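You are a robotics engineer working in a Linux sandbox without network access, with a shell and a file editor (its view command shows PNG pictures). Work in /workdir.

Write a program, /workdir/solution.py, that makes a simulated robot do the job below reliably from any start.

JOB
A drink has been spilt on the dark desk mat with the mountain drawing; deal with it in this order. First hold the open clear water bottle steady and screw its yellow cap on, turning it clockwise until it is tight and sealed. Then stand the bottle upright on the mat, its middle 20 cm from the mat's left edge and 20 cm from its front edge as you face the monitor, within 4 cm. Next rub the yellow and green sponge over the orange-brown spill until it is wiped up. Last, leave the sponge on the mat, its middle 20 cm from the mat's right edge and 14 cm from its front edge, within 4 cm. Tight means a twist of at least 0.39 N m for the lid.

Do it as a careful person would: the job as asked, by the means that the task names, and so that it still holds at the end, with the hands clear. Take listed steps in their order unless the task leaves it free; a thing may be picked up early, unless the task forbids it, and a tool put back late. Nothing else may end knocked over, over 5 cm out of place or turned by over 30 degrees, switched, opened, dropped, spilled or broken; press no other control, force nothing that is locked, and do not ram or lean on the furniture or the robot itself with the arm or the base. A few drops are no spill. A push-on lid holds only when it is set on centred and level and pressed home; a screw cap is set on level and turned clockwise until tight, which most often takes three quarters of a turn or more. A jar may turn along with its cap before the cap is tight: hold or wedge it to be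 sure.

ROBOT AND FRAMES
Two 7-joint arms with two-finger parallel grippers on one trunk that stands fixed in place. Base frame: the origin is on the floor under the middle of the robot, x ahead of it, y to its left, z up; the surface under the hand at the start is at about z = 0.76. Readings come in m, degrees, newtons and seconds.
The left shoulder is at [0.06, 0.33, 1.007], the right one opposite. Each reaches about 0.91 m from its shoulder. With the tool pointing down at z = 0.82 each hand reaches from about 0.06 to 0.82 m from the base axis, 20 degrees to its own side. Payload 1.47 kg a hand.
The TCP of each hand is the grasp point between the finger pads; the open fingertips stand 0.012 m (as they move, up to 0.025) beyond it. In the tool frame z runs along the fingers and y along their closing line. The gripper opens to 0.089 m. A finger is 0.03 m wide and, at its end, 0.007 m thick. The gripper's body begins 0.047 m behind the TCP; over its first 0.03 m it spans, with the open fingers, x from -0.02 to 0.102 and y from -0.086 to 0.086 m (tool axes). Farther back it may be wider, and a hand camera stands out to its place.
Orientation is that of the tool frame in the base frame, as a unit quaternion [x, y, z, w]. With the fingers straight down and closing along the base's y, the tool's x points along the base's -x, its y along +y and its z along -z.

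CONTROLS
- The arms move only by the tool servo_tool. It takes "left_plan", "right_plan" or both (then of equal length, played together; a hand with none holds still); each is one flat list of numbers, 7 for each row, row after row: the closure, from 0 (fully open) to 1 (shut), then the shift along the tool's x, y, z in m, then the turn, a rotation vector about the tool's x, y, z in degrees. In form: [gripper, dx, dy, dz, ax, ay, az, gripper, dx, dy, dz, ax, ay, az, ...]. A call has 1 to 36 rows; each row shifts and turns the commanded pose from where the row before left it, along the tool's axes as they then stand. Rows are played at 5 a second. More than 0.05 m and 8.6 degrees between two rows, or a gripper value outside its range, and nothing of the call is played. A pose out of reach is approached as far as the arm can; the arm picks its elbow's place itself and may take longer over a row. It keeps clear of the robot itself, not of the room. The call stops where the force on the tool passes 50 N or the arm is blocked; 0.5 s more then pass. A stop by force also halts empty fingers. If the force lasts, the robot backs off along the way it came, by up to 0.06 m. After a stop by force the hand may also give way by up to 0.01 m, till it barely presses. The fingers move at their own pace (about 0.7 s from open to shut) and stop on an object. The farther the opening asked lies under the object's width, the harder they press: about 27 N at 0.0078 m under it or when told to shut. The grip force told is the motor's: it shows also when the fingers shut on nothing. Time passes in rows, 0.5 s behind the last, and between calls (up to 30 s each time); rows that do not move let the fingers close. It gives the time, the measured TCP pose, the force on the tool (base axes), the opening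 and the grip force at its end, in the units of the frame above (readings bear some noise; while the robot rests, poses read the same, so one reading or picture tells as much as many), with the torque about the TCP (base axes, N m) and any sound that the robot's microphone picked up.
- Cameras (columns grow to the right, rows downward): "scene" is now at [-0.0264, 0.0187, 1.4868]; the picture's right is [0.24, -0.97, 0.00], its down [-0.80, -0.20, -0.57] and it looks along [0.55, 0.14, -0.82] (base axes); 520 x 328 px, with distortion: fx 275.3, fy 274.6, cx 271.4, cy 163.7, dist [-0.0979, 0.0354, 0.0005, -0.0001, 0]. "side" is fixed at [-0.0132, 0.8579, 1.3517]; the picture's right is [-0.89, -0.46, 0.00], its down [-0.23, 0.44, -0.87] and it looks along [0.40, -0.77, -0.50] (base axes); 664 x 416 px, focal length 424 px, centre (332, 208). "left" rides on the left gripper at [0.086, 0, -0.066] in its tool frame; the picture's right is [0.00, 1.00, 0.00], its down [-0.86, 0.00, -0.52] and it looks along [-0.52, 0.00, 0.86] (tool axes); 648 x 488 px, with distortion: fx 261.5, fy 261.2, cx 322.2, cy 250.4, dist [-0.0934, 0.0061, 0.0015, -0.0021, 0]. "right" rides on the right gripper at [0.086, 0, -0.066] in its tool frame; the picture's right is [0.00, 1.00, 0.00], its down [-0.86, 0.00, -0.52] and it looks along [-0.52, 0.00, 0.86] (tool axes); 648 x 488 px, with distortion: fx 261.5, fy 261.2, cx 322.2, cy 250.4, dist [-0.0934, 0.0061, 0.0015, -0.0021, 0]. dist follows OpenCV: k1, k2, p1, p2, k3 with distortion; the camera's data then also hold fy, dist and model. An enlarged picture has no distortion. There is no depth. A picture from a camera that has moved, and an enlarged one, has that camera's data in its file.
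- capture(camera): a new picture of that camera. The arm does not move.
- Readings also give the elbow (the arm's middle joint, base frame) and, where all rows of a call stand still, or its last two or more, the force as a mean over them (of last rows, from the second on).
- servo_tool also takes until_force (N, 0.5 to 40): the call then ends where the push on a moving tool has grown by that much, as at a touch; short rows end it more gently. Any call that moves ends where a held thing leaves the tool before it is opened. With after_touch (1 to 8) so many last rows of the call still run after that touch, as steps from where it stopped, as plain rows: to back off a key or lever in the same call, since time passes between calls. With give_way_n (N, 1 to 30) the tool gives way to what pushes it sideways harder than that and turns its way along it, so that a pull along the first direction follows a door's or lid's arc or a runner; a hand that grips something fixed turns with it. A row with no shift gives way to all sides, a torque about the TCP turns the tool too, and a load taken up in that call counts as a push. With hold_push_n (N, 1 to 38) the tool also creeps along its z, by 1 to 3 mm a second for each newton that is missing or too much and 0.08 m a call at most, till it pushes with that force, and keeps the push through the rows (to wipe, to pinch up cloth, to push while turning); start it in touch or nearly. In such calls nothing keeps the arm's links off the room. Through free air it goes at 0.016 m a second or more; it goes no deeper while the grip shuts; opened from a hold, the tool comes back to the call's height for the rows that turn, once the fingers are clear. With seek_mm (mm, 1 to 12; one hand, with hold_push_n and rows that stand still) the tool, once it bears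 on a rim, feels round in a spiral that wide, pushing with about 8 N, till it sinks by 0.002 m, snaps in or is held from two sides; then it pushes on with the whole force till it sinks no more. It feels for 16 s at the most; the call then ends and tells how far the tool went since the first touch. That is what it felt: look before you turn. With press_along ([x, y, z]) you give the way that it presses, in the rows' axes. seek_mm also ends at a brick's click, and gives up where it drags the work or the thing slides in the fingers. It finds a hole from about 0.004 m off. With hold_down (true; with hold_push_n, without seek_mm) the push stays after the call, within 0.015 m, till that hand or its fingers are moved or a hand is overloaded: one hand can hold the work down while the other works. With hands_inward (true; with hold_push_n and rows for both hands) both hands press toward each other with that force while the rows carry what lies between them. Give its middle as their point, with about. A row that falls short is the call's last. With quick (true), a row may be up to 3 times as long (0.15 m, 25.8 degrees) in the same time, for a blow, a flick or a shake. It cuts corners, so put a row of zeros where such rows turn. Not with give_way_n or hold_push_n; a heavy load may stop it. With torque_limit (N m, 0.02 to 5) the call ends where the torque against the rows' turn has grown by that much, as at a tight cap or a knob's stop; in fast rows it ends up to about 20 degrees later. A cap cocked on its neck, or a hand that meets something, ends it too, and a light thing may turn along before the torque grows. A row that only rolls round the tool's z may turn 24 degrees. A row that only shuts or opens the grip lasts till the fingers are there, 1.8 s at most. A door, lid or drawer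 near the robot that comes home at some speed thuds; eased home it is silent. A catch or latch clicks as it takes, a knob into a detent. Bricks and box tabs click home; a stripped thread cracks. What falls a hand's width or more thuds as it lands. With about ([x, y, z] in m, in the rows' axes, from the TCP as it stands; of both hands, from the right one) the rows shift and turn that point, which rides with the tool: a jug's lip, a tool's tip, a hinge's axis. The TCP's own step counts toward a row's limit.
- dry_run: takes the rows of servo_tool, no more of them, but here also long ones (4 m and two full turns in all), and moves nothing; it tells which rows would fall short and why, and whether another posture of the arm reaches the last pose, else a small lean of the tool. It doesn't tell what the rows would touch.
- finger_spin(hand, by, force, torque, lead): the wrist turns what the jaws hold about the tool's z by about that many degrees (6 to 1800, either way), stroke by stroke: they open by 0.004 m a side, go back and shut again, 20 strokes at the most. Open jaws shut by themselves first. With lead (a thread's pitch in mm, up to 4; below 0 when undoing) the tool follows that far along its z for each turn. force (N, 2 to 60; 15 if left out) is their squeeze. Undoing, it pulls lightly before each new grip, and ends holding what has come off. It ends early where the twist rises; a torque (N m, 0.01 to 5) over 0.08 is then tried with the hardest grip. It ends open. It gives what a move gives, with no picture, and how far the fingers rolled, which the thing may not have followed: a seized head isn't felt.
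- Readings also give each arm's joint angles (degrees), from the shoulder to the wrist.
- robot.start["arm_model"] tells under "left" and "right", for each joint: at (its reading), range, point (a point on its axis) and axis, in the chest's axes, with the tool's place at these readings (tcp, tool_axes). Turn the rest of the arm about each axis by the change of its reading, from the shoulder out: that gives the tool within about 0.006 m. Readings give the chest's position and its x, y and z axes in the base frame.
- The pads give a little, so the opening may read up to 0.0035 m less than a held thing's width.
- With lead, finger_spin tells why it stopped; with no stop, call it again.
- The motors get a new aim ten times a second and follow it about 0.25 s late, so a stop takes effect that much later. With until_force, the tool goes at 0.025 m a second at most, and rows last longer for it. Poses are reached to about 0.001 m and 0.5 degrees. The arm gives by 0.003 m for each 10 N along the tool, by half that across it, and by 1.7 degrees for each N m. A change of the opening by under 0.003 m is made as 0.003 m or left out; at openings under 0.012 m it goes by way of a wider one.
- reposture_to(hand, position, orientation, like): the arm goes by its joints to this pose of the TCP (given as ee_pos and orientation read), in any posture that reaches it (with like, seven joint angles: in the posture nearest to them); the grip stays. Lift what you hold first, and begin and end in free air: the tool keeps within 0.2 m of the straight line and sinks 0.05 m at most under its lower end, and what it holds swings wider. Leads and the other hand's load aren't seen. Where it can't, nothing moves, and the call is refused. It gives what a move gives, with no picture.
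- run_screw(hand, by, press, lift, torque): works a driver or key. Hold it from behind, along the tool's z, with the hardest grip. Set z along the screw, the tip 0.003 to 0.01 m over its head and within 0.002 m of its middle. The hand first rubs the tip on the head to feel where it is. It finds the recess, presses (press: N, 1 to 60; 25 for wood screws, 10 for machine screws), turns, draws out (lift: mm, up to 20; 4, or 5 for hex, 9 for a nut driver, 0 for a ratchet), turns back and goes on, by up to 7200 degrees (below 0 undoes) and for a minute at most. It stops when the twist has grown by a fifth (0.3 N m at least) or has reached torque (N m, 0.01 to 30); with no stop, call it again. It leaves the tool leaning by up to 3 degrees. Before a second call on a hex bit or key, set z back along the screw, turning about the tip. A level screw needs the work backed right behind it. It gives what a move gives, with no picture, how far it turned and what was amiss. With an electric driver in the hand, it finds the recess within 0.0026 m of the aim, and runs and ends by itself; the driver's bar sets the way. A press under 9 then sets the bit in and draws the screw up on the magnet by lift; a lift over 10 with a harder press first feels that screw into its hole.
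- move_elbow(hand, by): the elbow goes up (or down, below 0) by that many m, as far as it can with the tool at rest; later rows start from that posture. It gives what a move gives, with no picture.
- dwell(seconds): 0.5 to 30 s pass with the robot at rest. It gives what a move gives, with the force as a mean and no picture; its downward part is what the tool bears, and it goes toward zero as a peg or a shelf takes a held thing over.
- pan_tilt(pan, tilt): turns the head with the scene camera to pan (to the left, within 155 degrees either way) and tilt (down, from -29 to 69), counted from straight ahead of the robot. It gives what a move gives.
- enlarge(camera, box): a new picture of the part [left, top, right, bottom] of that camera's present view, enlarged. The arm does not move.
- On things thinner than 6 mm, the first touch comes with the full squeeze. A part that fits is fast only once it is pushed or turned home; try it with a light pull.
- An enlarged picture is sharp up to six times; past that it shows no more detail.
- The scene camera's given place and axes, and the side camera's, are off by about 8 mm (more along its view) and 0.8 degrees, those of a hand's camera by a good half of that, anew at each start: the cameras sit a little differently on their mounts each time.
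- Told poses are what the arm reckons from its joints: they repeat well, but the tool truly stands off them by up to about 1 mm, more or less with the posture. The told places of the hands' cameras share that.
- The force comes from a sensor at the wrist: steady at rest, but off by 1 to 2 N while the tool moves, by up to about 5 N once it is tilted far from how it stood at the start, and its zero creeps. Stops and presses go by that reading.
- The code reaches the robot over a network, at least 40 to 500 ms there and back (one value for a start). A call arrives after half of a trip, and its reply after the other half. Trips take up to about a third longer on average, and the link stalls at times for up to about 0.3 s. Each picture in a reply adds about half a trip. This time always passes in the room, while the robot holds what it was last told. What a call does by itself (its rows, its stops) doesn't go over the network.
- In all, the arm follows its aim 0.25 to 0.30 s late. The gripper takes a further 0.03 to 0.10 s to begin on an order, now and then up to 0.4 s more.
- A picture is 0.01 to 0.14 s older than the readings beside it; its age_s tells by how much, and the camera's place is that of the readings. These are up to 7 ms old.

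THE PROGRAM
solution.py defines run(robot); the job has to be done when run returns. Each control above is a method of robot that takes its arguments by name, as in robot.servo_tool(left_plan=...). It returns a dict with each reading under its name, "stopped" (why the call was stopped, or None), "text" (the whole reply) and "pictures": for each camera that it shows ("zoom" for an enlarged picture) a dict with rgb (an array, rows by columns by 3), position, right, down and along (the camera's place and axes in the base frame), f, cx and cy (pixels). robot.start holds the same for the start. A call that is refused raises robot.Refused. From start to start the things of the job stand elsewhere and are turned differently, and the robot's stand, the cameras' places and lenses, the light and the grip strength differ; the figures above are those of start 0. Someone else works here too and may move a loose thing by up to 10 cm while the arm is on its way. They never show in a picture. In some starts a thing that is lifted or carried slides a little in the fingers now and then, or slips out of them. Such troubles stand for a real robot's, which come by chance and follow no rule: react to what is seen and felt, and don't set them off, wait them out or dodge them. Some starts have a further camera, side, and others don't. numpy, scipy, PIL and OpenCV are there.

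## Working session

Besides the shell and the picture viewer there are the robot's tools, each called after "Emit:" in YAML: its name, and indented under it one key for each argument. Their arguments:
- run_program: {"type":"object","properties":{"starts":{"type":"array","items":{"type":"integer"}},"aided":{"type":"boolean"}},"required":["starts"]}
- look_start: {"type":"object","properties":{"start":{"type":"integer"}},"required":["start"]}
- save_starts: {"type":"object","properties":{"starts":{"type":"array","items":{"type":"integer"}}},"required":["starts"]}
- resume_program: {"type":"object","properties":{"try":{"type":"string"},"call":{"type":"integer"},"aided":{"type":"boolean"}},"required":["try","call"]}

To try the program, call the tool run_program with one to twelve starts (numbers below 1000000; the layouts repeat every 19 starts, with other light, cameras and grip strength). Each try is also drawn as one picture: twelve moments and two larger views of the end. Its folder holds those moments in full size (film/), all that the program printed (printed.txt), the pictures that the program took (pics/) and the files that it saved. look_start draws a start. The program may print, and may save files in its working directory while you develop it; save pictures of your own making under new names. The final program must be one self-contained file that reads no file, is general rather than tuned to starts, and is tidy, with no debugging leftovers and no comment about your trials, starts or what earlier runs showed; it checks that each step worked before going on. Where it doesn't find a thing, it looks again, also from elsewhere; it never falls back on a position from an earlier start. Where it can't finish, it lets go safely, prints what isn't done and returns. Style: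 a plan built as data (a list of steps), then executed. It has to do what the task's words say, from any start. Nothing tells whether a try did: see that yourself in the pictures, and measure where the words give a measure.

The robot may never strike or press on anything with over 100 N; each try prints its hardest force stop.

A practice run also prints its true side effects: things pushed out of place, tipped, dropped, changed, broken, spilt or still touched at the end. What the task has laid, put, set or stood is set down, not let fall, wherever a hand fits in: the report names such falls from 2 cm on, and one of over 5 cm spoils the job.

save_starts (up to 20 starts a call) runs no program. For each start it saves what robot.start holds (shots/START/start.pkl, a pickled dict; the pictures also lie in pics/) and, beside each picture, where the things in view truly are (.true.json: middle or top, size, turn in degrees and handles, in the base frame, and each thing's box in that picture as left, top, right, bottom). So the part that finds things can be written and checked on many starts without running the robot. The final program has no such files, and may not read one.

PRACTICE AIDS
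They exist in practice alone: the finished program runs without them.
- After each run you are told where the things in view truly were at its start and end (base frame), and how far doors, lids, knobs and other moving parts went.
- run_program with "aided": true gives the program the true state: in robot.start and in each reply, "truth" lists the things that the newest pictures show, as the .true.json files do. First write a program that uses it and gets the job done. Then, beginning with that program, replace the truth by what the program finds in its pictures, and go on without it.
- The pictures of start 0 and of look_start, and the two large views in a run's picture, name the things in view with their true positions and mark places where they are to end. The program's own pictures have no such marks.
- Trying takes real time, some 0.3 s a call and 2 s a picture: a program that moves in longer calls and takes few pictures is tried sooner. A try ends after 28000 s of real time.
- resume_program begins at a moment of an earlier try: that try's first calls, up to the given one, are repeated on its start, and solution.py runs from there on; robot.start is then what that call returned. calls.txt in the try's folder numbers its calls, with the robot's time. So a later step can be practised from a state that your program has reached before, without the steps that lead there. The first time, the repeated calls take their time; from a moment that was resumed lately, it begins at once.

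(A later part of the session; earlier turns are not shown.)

Emit:
run_program:
  starts: [10,15,3,4]
  aided: true

```text
start 10: the program ran to its end; ended at 255 s after 165 calls; force stops 0; side effects: sponge was dropped, not set down; sponge was laid on the spill, not wiped over it; picture: runs/008_start10/film.png
truly, at the start (base frame, m): water bottle middle [0.558, 0.117, 0.87], turned 50.0 degrees; desk mat top [0.42, 0.01, 0.763], turned -90.0 degrees; sponge middle [0.554, -0.1, 0.779]; headphone level knob middle [0.634, -0.216, 0.942], turned to 0.0 degrees (shut 0.0, open 270.0); computer power button middle [0.639, -0.335, 0.979], slid to -0.0 (shut 0.0, open 0.002); monitor screen middle [0.739, 0.08, 1.184], turned to -0.0 degrees (shut 0.0, open 14.0); desk mat middle [0.46, -0.005, 0.762], turned -90.0 degrees; monitor power button middle [0.741, -0.246, 1.046], slid to -0.0 (shut 0.0, open 0.002); headphone amplifier middle [0.72, -0.187, 0.94], turned -90.0 degrees; lid middle [0.4, 0.15, 0.77], turned -90.0 degrees; amplifier volume knob middle [0.641, 0.282, 0.902], turned to 0.0 degrees (shut 0.0, open 270.0); audio converter middle [0.721, -0.183, 0.897], turned -90.0 degrees; watch puck middle [0.595, -0.276, 0.793], turned to 0.0 degrees (shut 0.0, open 88.0); amplifier valve middle [0.72, 0.246, 0.966], turned -90.0 degrees; remote control middle [0.678, -0.054, 0.826], turned -90.0 degrees
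truly, at the end (base frame, m): water bottle middle [0.464, 0.238, 0.87], turned 63.0 degrees; desk mat top [0.42, 0.01, 0.763], turned -90.0 degrees; sponge middle [0.512, -0.067, 0.779]; desk mat middle [0.461, -0.005, 0.762], turned -90.0 degrees; remote control middle [0.678, -0.054, 0.826], turned -90.0 degrees; usb plug middle [0.681, -0.008, 0.763], turned -76.0 degrees; organiser tray middle [0.696, -0.046, 0.825], turned -90.0 degrees; lid middle [0.464, 0.238, 0.973], turned 27.0 degrees; watch puck middle [0.595, -0.276, 0.793], turned to 0.0 degrees (shut 0.0, open 88.0); headphone level knob middle [0.634, -0.216, 0.942], turned to 0.0 degrees (shut 0.0, open 270.0); audio converter middle [0.721, -0.183, 0.897], turned -90.0 degrees; wireless charger middle [0.619, -0.312, 0.77], turned -89.0 degrees; headphone amplifier middle [0.72, -0.187, 0.94], turned -90.0 degrees; monitor middle [0.758, 0.058, 0.879], turned -91.0 degrees; game controller middle [0.745, 0.058, 0.918], turned -84.0 degrees; remote control middle [0.678, 0.194, 0.826], turned -90.0 degrees
truly, parts that move: headphone level knob turns from 0 (shut) to 270 (open) degrees: 0 at the start, 0 to 0 on the way, 0 at the end; computer power button slides from 0 (shut) to 2 (open) mm: -0 at the start, -0 to -0 on the way, -0 at the end; monitor screen turns from 0 (shut) to 14 (open) degrees: -0 at the start, -0 to -0 on the way, -0 at the end; monitor power button slides from 0 (shut) to 2 (open) mm: -0 at the start, -0 to -0 on the way, -0 at the end; amplifier volume knob turns from 0 (shut) to 270 (open) degrees: 0 at the start, 0 to 0 on the way, 0 at the end; watch puck turns from 0 (shut) to 88 (open) degrees: 0 at the start, 0 to 0 on the way, 0 at the end; amplifier gain switch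 turns from 0 (shut) to 34 (open) degrees: -0 at the start, -0 to -0 on the way, -0 at the end; amplifier power switch turns from 0 (shut) to 34 (open) degrees: -0 at the start, -0 to -0 on the way, -0 at the end
Done: find the mat and the things on it.
Done: hold the bottle steady.
Done: set the cap on the bottle.
Done: screw the cap tight.
Done: stand the bottle at its place.
Stopped: the right hand gets no hold of the sponge. Not done: wipe up the spill; leave the sponge at its place; check that all has stayed in place.

start 15: the program ran to its end; ended at 153 s after 86 calls; force stops 0; side effects: sponge was laid on the spill, not wiped over it; picture: runs/008_start15/film.png
truly, at the start (base frame, m): water bottle middle [0.305, 0.114, 0.87], turned -172.0 degrees; desk mat top [0.37, 0.06, 0.763], turned -90.0 degrees; sponge middle [0.477, -0.086, 0.779]; headphone level knob middle [0.584, -0.166, 0.942], turned to 0.0 degrees (shut 0.0, open 270.0); monitor screen middle [0.689, 0.13, 1.184], turned to -0.0 degrees (shut 0.0, open 14.0); amplifier volume knob middle [0.591, 0.332, 0.902], turned to 0.0 degrees (shut 0.0, open 270.0); computer power button middle [0.589, -0.285, 0.979], slid to -0.0 (shut 0.0, open 0.002); monitor power button middle [0.691, -0.196, 1.046], slid to -0.0 (shut 0.0, open 0.002); input button middle [0.591, -0.166, 0.898], slid to -0.0 (shut 0.0, open 0.002); amplifier valve middle [0.67, 0.296, 0.966], turned -90.0 degrees; headphone amplifier middle [0.67, -0.137, 0.94], turned -90.0 degrees; audio converter middle [0.671, -0.133, 0.897], turned -90.0 degrees; lid middle [0.35, 0.2, 0.77], turned -90.0 degrees; valve amplifier middle [0.677, 0.358, 0.906], turned -90.0 degrees; portable drive middle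 [0.682, 0.228, 0.895], turned -90.0 degrees; remote control middle [0.628, 0.244, 0.826], turned -90.0 degrees
truly, at the end (base frame, m): water bottle middle [0.423, 0.299, 0.87], turned -172.0 degrees; desk mat top [0.37, 0.06, 0.763], turned -90.0 degrees; sponge middle [0.477, -0.086, 0.779]; lid middle [0.423, 0.299, 0.973], turned 8.0 degrees; amplifier volume knob middle [0.591, 0.332, 0.902], turned to 0.0 degrees (shut 0.0, open 270.0); amplifier gain switch middle [0.593, 0.378, 0.899], turned to -0.0 degrees (shut 0.0, open 34.0); amplifier power switch middle [0.593, 0.4, 0.899], turned to -0.0 degrees (shut 0.0, open 34.0); remote control middle [0.628, 0.244, 0.826], turned -90.0 degrees; organiser tray middle [0.647, 0.244, 0.825], turned -90.0 degrees; amplifier valve middle [0.67, 0.296, 0.966], turned -90.0 degrees; valve amplifier middle [0.677, 0.358, 0.906], turned -90.0 degrees; portable drive middle [0.682, 0.228, 0.895], turned -90.0 degrees; desk mat middle [0.41, 0.045, 0.762], turned -90.0 degrees; wooden lid middle [0.64, 0.475, 0.837], turned -90.0 degrees; monitor screen middle [0.689, 0.13, 1.184], turned to -0.0 degrees (shut 0.0, open 14.0); wooden card box middle [0.64, 0.475, 0.824], turned -90.0 degrees
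truly, parts that move: headphone level knob turns from 0 (shut) to 270 (open) degrees: 0 at the start, 0 to 0 on the way, 0 at the end; monitor screen turns from 0 (shut) to 14 (open) degrees: -0 at the start, -0 to -0 on the way, -0 at the end; amplifier volume knob turns from 0 (shut) to 270 (open) degrees: 0 at the start, 0 to 0 on the way, 0 at the end; computer power button slides from 0 (shut) to 2 (open) mm: -0 at the start, -0 to -0 on the way, -0 at the end; monitor power button slides from 0 (shut) to 2 (open) mm: -0 at the start, -0 to -0 on the way, -0 at the end; input button slides from 0 (shut) to 2 (open) mm: -0 at the start, -0 to -0 on the way, -0 at the end; monitor turntable turns from 0 (shut) to 6 (open) degrees: 0 at the start, 0 to 0 on the way, 0 at the end; watch puck turns from 0 (shut) to 88 (open) degrees: 0 at the start, 0 to 0 on the way, 0 at the end
Done: find the mat and the things on it.
Done: hold the bottle steady.
Done: set the cap on the bottle.
Done: screw the cap tight.
Stopped: the left hand did not get to [0.424 0.298 1.022]. Not done: stand the bottle at its place; wipe up the spill; leave the sponge at its place; check that all has stayed in place.

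start 3: the program ran to its end; ended at 250 s after 148 calls; force stops 0; side effects: none; picture: runs/008_start3/film.png
truly, at the start (base frame, m): water bottle middle [0.433, 0.185, 0.87], turned -99.0 degrees; desk mat top [0.37, 0.06, 0.763], turned -90.0 degrees; sponge middle [0.429, -0.23, 0.779]; headphone level knob middle [0.584, -0.166, 0.942], turned to 0.0 degrees (shut 0.0, open 270.0); monitor screen middle [0.689, 0.13, 1.184], turned to -0.0 degrees (shut 0.0, open 14.0); monitor power button middle [0.691, -0.196, 1.046], slid to -0.0 (shut 0.0, open 0.002); lid middle [0.35, 0.2, 0.77], turned -90.0 degrees; amplifier volume knob middle [0.591, 0.332, 0.902], turned to 0.0 degrees (shut 0.0, open 270.0); computer power button middle [0.589, -0.285, 0.979], slid to -0.0 (shut 0.0, open 0.002); input button middle [0.591, -0.166, 0.898], slid to -0.0 (shut 0.0, open 0.002); amplifier valve middle [0.67, 0.296, 0.966], turned -90.0 degrees; headphone amplifier middle [0.67, -0.137, 0.94], turned -90.0 degrees; desk mat middle [0.411, 0.045, 0.762], turned -90.0 degrees; audio converter middle [0.671, -0.133, 0.897], turned -90.0 degrees; portable drive middle [0.682, 0.228, 0.895], turned -90.0 degrees; remote control middle [0.628, 0.244, 0.826], turned -90.0 degrees
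truly, at the end (base frame, m): water bottle middle [0.405, 0.289, 0.87], turned -90.0 degrees; desk mat top [0.37, 0.06, 0.763], turned -90.0 degrees; sponge middle [0.347, -0.212, 0.779]; lid middle [0.405, 0.289, 0.973], turned 28.0 degrees; computer power button middle [0.589, -0.285, 0.979], slid to -0.0 (shut 0.0, open 0.002); headphone level knob middle [0.584, -0.166, 0.942], turned to 0.0 degrees (shut 0.0, open 270.0); headphone gain switch middle [0.585, -0.137, 0.94], turned to -0.0 degrees (shut 0.0, open 34.0); headphone amplifier power switch middle [0.585, -0.117, 0.94], turned to -0.0 degrees (shut 0.0, open 34.0); monitor screen middle [0.689, 0.13, 1.184], turned to -0.0 degrees (shut 0.0, open 14.0); monitor power button middle [0.691, -0.196, 1.046], slid to -0.0 (shut 0.0, open 0.002); input button middle [0.591, -0.166, 0.898], slid to -0.0 (shut 0.0, open 0.002); amplifier volume knob middle [0.591, 0.332, 0.902], turned to 0.0 degrees (shut 0.0, open 270.0); amplifier valve middle [0.67, 0.296, 0.966], turned -90.0 degrees; headphone amplifier middle [0.67, -0.137, 0.94], turned -90.0 degrees; mini computer middle [0.686, -0.347, 0.961], turned -91.0 degrees; watch puck middle [0.545, -0.226, 0.793], turned to 0.0 degrees (shut 0.0, open 88.0)
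truly, parts that move: headphone level knob turns from 0 (shut) to 270 (open) degrees: 0 at the start, 0 to 0 on the way, 0 at the end; monitor screen turns from 0 (shut) to 14 (open) degrees: -0 at the start, -0 to -0 on the way, -0 at the end; monitor power button slides from 0 (shut) to 2 (open) mm: -0 at the start, -0 to -0 on the way, -0 at the end; amplifier volume knob turns from 0 (shut) to 270 (open) degrees: 0 at the start, 0 to 0 on the way, 0 at the end; computer power button slides from 0 (shut) to 2 (open) mm: -0 at the start, -0 to -0 on the way, -0 at the end; input button slides from 0 (shut) to 2 (open) mm: -0 at the start, -0 to -0 on the way, -0 at the end; monitor turntable turns from 0 (shut) to 6 (open) degrees: 0 at the start, 0 to 0 on the way, 0 at the end; watch puck turns from 0 (shut) to 88 (open) degrees: 0 at the start, 0 to 0 on the way, 0 at the end
Done: find the mat and the things on it.
Done: hold the bottle steady.
Done: set the cap on the bottle.
Done: screw the cap tight.
Done: stand the bottle at its place.
Done: wipe up the spill.
Done: leave the sponge at its place.
Done: check that all has stayed in place.

start 4: the program ran to its end; ended at 364 s after 207 calls; force stops 0; side effects: none; picture: runs/008_start4/film.png
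truly, at the start (base frame, m): water bottle middle [0.406, 0.071, 0.87], turned -50.0 degrees; desk mat top [0.47, 0.01, 0.763], turned -90.0 degrees; sponge middle [0.376, -0.218, 0.779]; lid middle [0.45, 0.15, 0.77], turned -90.0 degrees; headphone level knob middle [0.684, -0.216, 0.942], turned to 0.0 degrees (shut 0.0, open 270.0); desk mat middle [0.51, -0.005, 0.762], turned -90.0 degrees; computer power button middle [0.689, -0.335, 0.979], slid to -0.0 (shut 0.0, open 0.002); amplifier volume knob middle [0.691, 0.282, 0.902], turned to 0.0 degrees (shut 0.0, open 270.0); monitor screen middle [0.789, 0.08, 1.184], turned to -0.0 degrees (shut 0.0, open 14.0); amplifier valve middle [0.77, 0.246, 0.966], turned -90.0 degrees
truly, at the end (base frame, m): water bottle middle [0.518, 0.242, 0.87], turned -48.0 degrees; desk mat top [0.47, 0.01, 0.763], turned -90.0 degrees; sponge middle [0.456, -0.254, 0.779]; lid middle [0.518, 0.242, 0.973], turned 13.0 degrees; headphone level knob middle [0.684, -0.216, 0.942], turned to 0.0 degrees (shut 0.0, open 270.0); input button middle [0.691, -0.216, 0.898], slid to -0.0 (shut 0.0, open 0.002); amplifier volume knob middle [0.691, 0.282, 0.902], turned to 0.0 degrees (shut 0.0, open 270.0); amplifier gain switch middle [0.693, 0.328, 0.899], turned to -0.0 degrees (shut 0.0, open 34.0); amplifier power switch middle [0.693, 0.35, 0.899], turned to -0.0 degrees (shut 0.0, open 34.0); monitor power button middle [0.791, -0.246, 1.046], slid to -0.0 (shut 0.0, open 0.002)
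truly, parts that move: headphone level knob turns from 0 (shut) to 270 (open) degrees: 0 at the start, 0 to 0 on the way, 0 at the end; computer power button slides from 0 (shut) to 2 (open) mm: -0 at the start, -0 to -0 on the way, -0 at the end; amplifier volume knob turns from 0 (shut) to 270 (open) degrees: 0 at the start, 0 to 0 on the way, 0 at the end; monitor screen turns from 0 (shut) to 14 (open) degrees: -0 at the start, -0 to -0 on the way, -0 at the end; monitor power button slides from 0 (shut) to 2 (open) mm: -0 at the start, -0 to -0 on the way, -0 at the end; amplifier gain switch turns from 0 (shut) to 34 (open) degrees: -0 at the start, -0 to -0 on the way, -0 at the end; amplifier power switch turns from 0 (shut) to 34 (open) degrees: -0 at the start, -0 to -0 on the way, -0 at the end; input button slides from 0 (shut) to 2 (open) mm: -0 at the start, -0 to -0 on the way, -0 at the end
Done: find the mat and the things on it.
Done: hold the bottle steady.
Done: set the cap on the bottle.
Done: screw the cap tight.
Done: stand the bottle at its place.
Done: wipe up the spill.
Done: leave the sponge at its place.
Done: check that all has stayed in place.
```

```bash
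cd /workdir; ls; ls runs dev; wc -l dev/p*.py
```

```text
dev
pics
runs
shots
solution.py
start0
dev:
build.sh
data.py
head.py
kin.py
m.py
p1_see.py
p2_hand.py
p3_job.py
p9_log.py
post.py
t1.py
t2.py

runs:
002_start0
003_start1
004_start1
005_start1
007_start7
008_start10
008_start15
008_start3
008_start4
  264 dev/p1_see.py
  144 dev/p2_hand.py
  585 dev/p3_job.py
   48 dev/p9_log.py
   21 dev/post.py
 1062 total
```

```bash
cd /workdir; cat dev/p1_see.py
```

```text
"""Cap the water bottle, stand it aside, wipe up the spill and put the sponge away.

The right hand holds and carries the bottle from the side and later works the sponge.
The left hand watches from above, fetches the cap and screws it on.
Lengths are in m, angles in degrees, places in the base frame.
"""
from collections import namedtuple

import cv2
import numpy as np
from scipy.ndimage import gaussian_filter1d
from scipy.spatial.transform import Rotation

# Sizes of the things; heights count from the top of the mat.
MAT_Z = 0.763
MAT_HALF = np.array([0.199, 0.449])
SHELF_FRONT = 0.175          # the shelf and its knobs begin this far behind the mat's middle
BOTTLE_RADIUS = 0.032
RING_HEIGHT = 0.199          # lower rim of the yellow ring under the thread
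RING_RADIUS = 0.0163
CAP_RADIUS = 0.016
CAP_HEIGHT = 0.013
SEAT_HEIGHT = 0.2065         # lower rim of the cap when it rests on the thread
SPONGE_SIZE = np.array([0.09, 0.06])
SPONGE_HEIGHT = 0.032


class Trouble(Exception):
    """A step did not work out."""


# ---------------------------------------------------------------- geometry

def unit(angle):
    """Level unit vector(s) for the angle(s)."""
    angle = np.radians(angle)
    return np.stack([np.cos(angle), np.sin(angle)], axis=-1)


def bearing(vector):
    return np.degrees(np.arctan2(vector[1], vector[0]))


def length(vector):
    return np.linalg.norm(vector, axis=-1)


def wrap(angle):
    return (angle + 180) % 360 - 180


def turned(angle):
    """Matrix that turns level vectors by the angle."""
    return np.stack([unit(angle), unit(angle + 90)], axis=-1)


def above(place, height):
    """The point(s) at a height over place(s) on the mat."""
    place = np.asarray(place, float)[..., :2]
    return np.concatenate([place, np.full(place.shape[:-1] + (1,), MAT_Z + height)], axis=-1)


def grid(middle, half, cell):
    """Places in a rectangle around middle, as an array of rows (x) by columns (y) by 2."""
    xs, ys = (np.arange(-h, h + cell / 2, cell) for h in np.broadcast_to(half, 2))
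    return np.stack(np.meshgrid(xs, ys, indexing="ij"), axis=-1) + middle


def distance_to_path(place, start, end):
    way = end - start
    share = np.clip((place - start) @ way / max(way @ way, 1e-9), 0, 1)
    return length(place - start - share * way)


class Mat(namedtuple("Mat", "middle yaw")):
    """The mat's frame: from its middle, x toward the monitor and y to the left."""

    def place(self, local):
        return self.middle + np.asarray(local) @ turned(self.yaw).T

    def local(self, place):
        return (np.asarray(place) - self.middle) @ turned(self.yaw)

    def holds(self, place, margin=0.0):
        return np.all(np.abs(self.local(place)) < MAT_HALF - margin, axis=-1)


Sponge = namedtuple("Sponge", "middle yaw")


# ---------------------------------------------------------------- seeing

class View:
    """A picture that can be read out at points of the room."""

    def __init__(self, picture):
        self.camera = picture
        self.position = np.asarray(picture["position"], float)
        self.axes = np.array([picture["right"], picture["down"], picture["along"]], float)
        self.rgb = cv2.GaussianBlur(np.float32(picture["rgb"]), (0, 0), 0.6)

    def pixels(self, points):
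        """Column and row of each point; far outside the picture for points out of sight."""
        x, y, depth = np.moveaxis((points - self.position) @ self.axes.T, -1, 0)
        ahead = depth > 0.38 * np.hypot(x, y)
        x, y = (np.where(ahead, v / np.maximum(depth, 1e-6), 0) for v in (x, y))
        k1, k2, p1, p2, k3 = self.camera.get("dist", np.zeros(5))
        r2 = x * x + y * y
        gain = 1 + r2 * (k1 + r2 * (k2 + r2 * k3))
        column = self.camera["f"] * (x * gain + 2 * p1 * x * y + p2 * (r2 + 2 * x * x))
        row = self.camera.get("fy", self.camera["f"]) * (y * gain + p1 * (r2 + 2 * y * y) + 2 * p2 * x * y)
        return (np.float32(np.where(ahead, column + self.camera["cx"], -1e3)),
                np.float32(np.where(ahead, row + self.camera["cy"], -1e3)))

    def colours(self, points):
        """Red, green and blue at a 2-D array of points; black where the picture ends."""
        return np.moveaxis(cv2.remap(self.rgb, *self.pixels(points), cv2.INTER_LINEAR), -1, 0)


def yellowness(colours):
    """About 0.5 on the cap, below 0.1 on wood and on the spill."""
    red, green, blue = colours
    excess = np.minimum(red, green) - blue - 0.8 * np.abs(red - green)
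    return np.maximum(excess, 0) / (np.maximum(red, green) + 20)


def greenness(colours):
    red, green, blue = colours
    return np.maximum(green - np.maximum(red, blue), 0) / (green + 20)


def patches(mask, least):
    """Masks of the connected parts of mask with at least so many cells, largest first."""
    _, labels, stats, _ = cv2.connectedComponentsWithStats(np.uint8(mask))
    sizes = stats[1:, cv2.CC_STAT_AREA]
    return [labels == index + 1 for index in np.argsort(-sizes) if sizes[index] >= least]


def outline_box(places):
    """Middle, long side, short side and the long side's bearing of the box around places."""
    middle, (first, second), angle = cv2.minAreaRect(np.float32(places * 1000))
    if first < second:
        first, second, angle = second, first, angle + 90
    return np.array(middle) / 1000, first / 1000, second / 1000, angle


def shifted(image, offset):
    """At each cell, the value that image has offset cells farther on."""
    return np.roll(image, tuple(-np.round(offset).astype(int)), axis=(0, 1))


def see_mat(views):
    """Fit the mat's outline to where blue-grey cloth meets warm wood."""
    cell = 0.004
    places = grid([0.5, 0.0], [0.5, 0.8], cell)
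    blueness = []
    for view in views:
        red, _, blue = view.colours(above(places, 0))
        blueness.append((blue - red) / (blue + red + 30))
    best_score, best = 0.45, None
    for yaw in np.arange(-25, 25.1, 0.5):
        score, count = 0, 0
        for side in range(4):
            outward, along = unit(yaw + 90 * side), unit(yaw + 90 * side + 90)
            edge = np.mean([np.clip((shifted(b, -2 * outward) - shifted(b, 2 * outward)) / 0.3, 0, 1)
                            for b in blueness], axis=0)
            for step in np.arange(0.02 - MAT_HALF[1 - side % 2], MAT_HALF[1 - side % 2], 0.04):
                score = score + shifted(edge, (MAT_HALF[side % 2] * outward + step * along) / cell)
                count += 1
        score = cv2.GaussianBlur(score / count, (0, 0), 0.8)
        if score.max() > best_score:
            best_score, best = score.max(), Mat(places.reshape(-1, 2)[score.argmax()], yaw)
    return best


def see_ring(view, middle, half):
    """Place of the open bottle, from the yellow ring under its thread."""
    cell = 0.0012
    places = grid(middle, half, cell)
    yellow = yellowness(view.colours(above(places, RING_HEIGHT + 0.002)))
    band = cv2.dilate(yellow, np.ones((3, 3)))
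    inside = cv2.blur(yellow, (5, 5))
    score = 0
    for ray in unit(np.arange(0, 360, 22.5)) * RING_RADIUS / cell:
        ridge = shifted(band, 0.95 * ray) - np.maximum(shifted(yellow, 1.7 * ray), inside)
        score = score + np.clip(ridge, -0.2, 0.2) / 16
    score = cv2.GaussianBlur(score, (0, 0), 1)
    return places.reshape(-1, 2)[score.argmax()] if score.max() > 0.095 else None


def see_cap(view, middle, half, height=0.0):
    """Place of the cap, a filled yellow disc whose lower rim is at the given height."""
    cell = 0.0015
    places = grid(middle, half, cell)
    colours = view.colours(above(places, height + CAP_HEIGHT / 2))
    yellow = (yellowness(colours) > 0.25) & (colours[0] > 0.9 * colours[1])
    yellow = cv2.morphologyEx(np.uint8(yellow), cv2.MORPH_OPEN, np.ones((5, 5)))
    green = greenness(colours) > 0.08
    best_misfit, best = 0.5, None
    for patch in patches(yellow, 150):
        place, long, short, _ = outline_box(places[patch])
        sight = view.position - above(place, height)
        stretched = 2 * CAP_RADIUS + CAP_HEIGHT * length(sight[:2]) / sight[2]
        around = (cv2.dilate(np.uint8(patch), np.ones((9, 9))) > 0) & ~patch
        filled = patch.sum() * cell ** 2 / (long * short)
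        misfit = abs(long / stretched - 1) + abs(short / (2 * CAP_RADIUS) - 1) + 2 * green[around].mean()
        if filled > 0.72 and misfit < best_misfit:
            best_misfit, best = misfit, place
    return best


def see_rim(view, guess, height, radius):
    """Exact middle of a round yellow thing, from the half of its lower rim that faces the camera."""
    middle = np.array(guess, float)
    for span in (0.006, 0.003, 0.002):
        rays = unit(bearing(view.position[:2] - middle) + np.linspace(-75, 75, 41))
        excess = np.arange(-span, span, 0.0001)
        red, green, blue = view.colours(above(middle + rays[:, None] * (radius + excess)[:, None], height))
        fall = -gaussian_filter1d(np.minimum(red, green) - blue, 4, axis=1, order=1, mode="nearest")
        errors = excess[fall.argmax(axis=1)]
        shift = np.zeros(2)
        for scale in (0.01, 0.002, 0.001, 0.0005, 0.0003, 0.0003):
            weights = 1 / np.hypot(1, (errors - rays @ shift) / scale)
            shift = np.linalg.lstsq(rays * weights[:, None], errors * weights, rcond=None)[0]
        middle += shift
    return middle if np.mean(np.abs(errors - rays @ shift) < 0.0008) > 0.55 else None


def see_sponge(view, middle, half):
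    """The sponge, from its upper face: the green one or, turned over, the yellow one."""
    cell = 0.0015
    places = grid(middle, half, cell)
    colours = view.colours(above(places, SPONGE_HEIGHT - 0.003))
    for face in (greenness(colours) > 0.05, yellowness(colours) > 0.22):
        face = cv2.morphologyEx(cv2.medianBlur(np.uint8(face), 5), cv2.MORPH_OPEN, np.ones((7, 7)))
        for patch in patches(face, 0.7 * SPONGE_SIZE.prod() / cell ** 2):
            place, long, short, yaw = outline_box(places[patch])
            if np.all(np.abs([long, short] - SPONGE_SIZE - 0.003) < 0.012):
                return Sponge(place, yaw)
    return None


def see_spill(view, mat):
    """The places on the mat that the orange-brown spill covers."""
    cell = 0.002
    places = mat.place(grid([0, 0], MAT_HALF - 0.03, cell))
    red, green, blue = view.colours(above(places, 0))
    brown = (red - green > 0.1 * red + 4) & (green > blue) & (red - green > 0.5 * (green - blue))
    brown = cv2.morphologyEx(cv2.medianBlur(np.uint8(brown), 5), cv2.MORPH_CLOSE, np.ones((5, 5)))
    found = patches(brown, 0.0008 / cell ** 2)
    return places[found[0]] if found else None


def see_film(view, places):
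    """Area of the cloth at the places (a 1 mm grid) that is redder than the clean cloth around it."""
    red, green, blue = (cv2.GaussianBlur(colour, (0, 0), 1.5) for colour in view.colours(above(places, 0)))
    cloth = (blue > green) & (green > 20)
    if cloth.mean() < 0.5:
        return np.inf
    clean = cloth
    for _ in range(4):
        tint = red - green - np.polyval(np.polyfit(green[clean], (red - green)[clean], 1), green)
        clean = cloth & (tint < np.percentile(tint[cloth], 70))
    return np.sum(tint > 3.5) * 1e-6
```

```bash
cd /workdir; cat dev/p2_hand.py
```

```text
# ---------------------------------------------------------------- moving

ROW_TIME = 0.2
ROWS_PER_CALL = 36
ROW_TURN = 7.5
FULL_OPENING = 0.089


def tool_axes(yaw, pitch):
    """At pitch 90 the fingers point down and the camera looks toward yaw.

    At a smaller pitch the fingers point toward yaw, with the camera under them.
    """
    return Rotation.from_euler("ZY", [yaw, pitch + 90], degrees=True)


class Link:
    """The robot with its newest readings."""

    def __init__(self, robot):
        self.robot = robot
        self.readings = dict(robot.start)

    def call(self, control, **arguments):
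        try:
            reply = getattr(self.robot, control)(**arguments)
        except self.robot.Refused as refusal:
            raise Trouble(f"{control} was refused: {refusal}") from refusal
        self.readings.update(reply)
        return reply

    def look(self, camera):
        return View(self.call("capture", camera=camera)["pictures"][camera])

    def look_closely(self, camera, points):
        """An enlarged view of the points."""
        view = self.look(camera)
        corners = np.stack(view.pixels(points), axis=-1).reshape(-1, 2)
        box = np.clip([corners.min(axis=0) - 6, corners.max(axis=0) + 6], 0, view.rgb.shape[1::-1])
        return View(self.call("enlarge", camera=camera, box=[int(v) for v in box.ravel()])["pictures"]["zoom"])


def reading(name):
    return property(lambda hand: np.array(hand.link.readings[f"{hand.side}_{name}"]))


class Hand:
    """One arm with its gripper. Its yaw counts on past a full turn, as the wrist does."""

    position = reading("ee_pos")
    orientation = reading("orientation")
    force = reading("ft_force")
    torque = reading("torque")
    width = reading("grip_width")
    squeeze = reading("gripper_force")
    joints = reading("joint angles")

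    def __init__(self, link, side):
        self.link, self.side = link, side
        self.sign = 1 if side == "left" else -1
        self.shoulder = np.array([0.06, 0.33 * self.sign])
        self.opening = float(self.width)
        self.note_axes(self.yaw_at(self.position, self.joints[6]))
        camera = link.robot.start["pictures"][side]["position"]
        self.mount = Rotation.from_quat(self.orientation).inv().apply(camera - self.position)

    def outward(self, place):
        return bearing(place[:2] - self.shoulder)

    def yaw_at(self, place, wrist):
        """The yaw of the downward hand over place when its last joint stands at wrist."""
        return self.outward(place) + self.sign * (wrist + 180)

    def wrist_at(self, place, yaw):
        return wrap(self.sign * (yaw - self.outward(place)) - 180)

    def note_axes(self, rough_yaw):
        _, y, z = Rotation.from_quat(self.orientation).as_matrix().T
        self.yaw = rough_yaw + wrap(bearing(y) - 90 - rough_yaw)
        self.pitch = bearing([z[:2] @ unit(self.yaw), -z[2]])

    def look(self):
        """The hand's view, placed by the hand's own reading so that the two agree."""
        view = self.link.look(self.side)
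        view.position = self.position + Rotation.from_quat(self.orientation).apply(self.mount)
        return view

    def row(self, shift=(0, 0, 0), turn=(0, 0, 0)):
        return [np.clip(1 - self.opening / FULL_OPENING, 0, 1), *shift, *turn]

    def play(self, rows, **options):
        """Play the rows; False if something stopped them."""
        for first in range(0, len(rows), ROWS_PER_CALL):
            wrist = self.joints[6]
            plan = np.ravel(rows[first:first + ROWS_PER_CALL]).tolist()
            reply = self.link.call("servo_tool", **{f"{self.side}_plan": plan}, **options)
            self.note_axes(self.yaw + self.sign * (self.joints[6] - wrist))
            if reply["stopped"]:
                return False
        return True

    def move(self, position, yaw=None, pitch=90.0, speed=0.15, **options):
        """Go straight to the pose; False if something stopped the hand."""
        yaw = self.yaw if yaw is None else yaw
        way = position - self.position
        turn = np.hypot(yaw - self.yaw, pitch - self.pitch)
        count = int(max(length(way) / (speed * ROW_TIME), turn / ROW_TURN)) + 1
        axes, rows = Rotation.from_quat(self.orientation), []
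        for angles in np.linspace([self.yaw, self.pitch], [yaw, pitch], count + 1)[1:]:
            step = (axes.inv() * tool_axes(*angles)).as_rotvec(degrees=True)
            step /= max(1, length(step) / (ROW_TURN + 1))
            rows.append(self.row(axes.inv().apply(way / count), step))
            axes = axes * Rotation.from_rotvec(step, degrees=True)
        return self.play(rows + [self.row()], **options)

    def go(self, position, yaw=None, pitch=90.0, speed=0.15):
        """Move through free air and make sure of arriving."""
        if not self.move(position, yaw, pitch, speed) or length(position - self.position) > 0.01:
            raise Trouble(f"the {self.side} hand did not get to {np.round(position, 3)}")

    def rise(self, height):
        if self.position[2] < MAT_Z + height - 0.005:
            self.go(above(self.position, height), pitch=self.pitch)

    def grip(self, opening, steps=1, rise=0.0):
        """Set the opening in so many steps, drawing the hand back by rise meanwhile."""
        rows = []
        for self.opening in np.linspace(self.width, opening, steps + 1)[1:]:
            rows.append(self.row((0, 0, -rise / steps)))
        self.play(rows + [self.row()] * 2)

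    def roll(self, angle, per_row, rest=0, **options):
        """Turn clockwise about the fingers' axis, then rest for some rows."""
        count = int(abs(angle) / per_row) + 1
        return self.play([self.row(turn=(0, 0, angle / count))] * count + [self.row()] * rest, **options)

    def reposture(self, position, yaw, pitch, like):
        self.link.call("reposture_to", hand=self.side, position=position.tolist(),
                       orientation=tool_axes(yaw, pitch).as_quat().tolist(), like=[float(a) for a in like])
        self.note_axes(yaw)
        if length(position - self.position) > 0.01:
            raise Trouble(f"the {self.side} arm did not change its posture")
```

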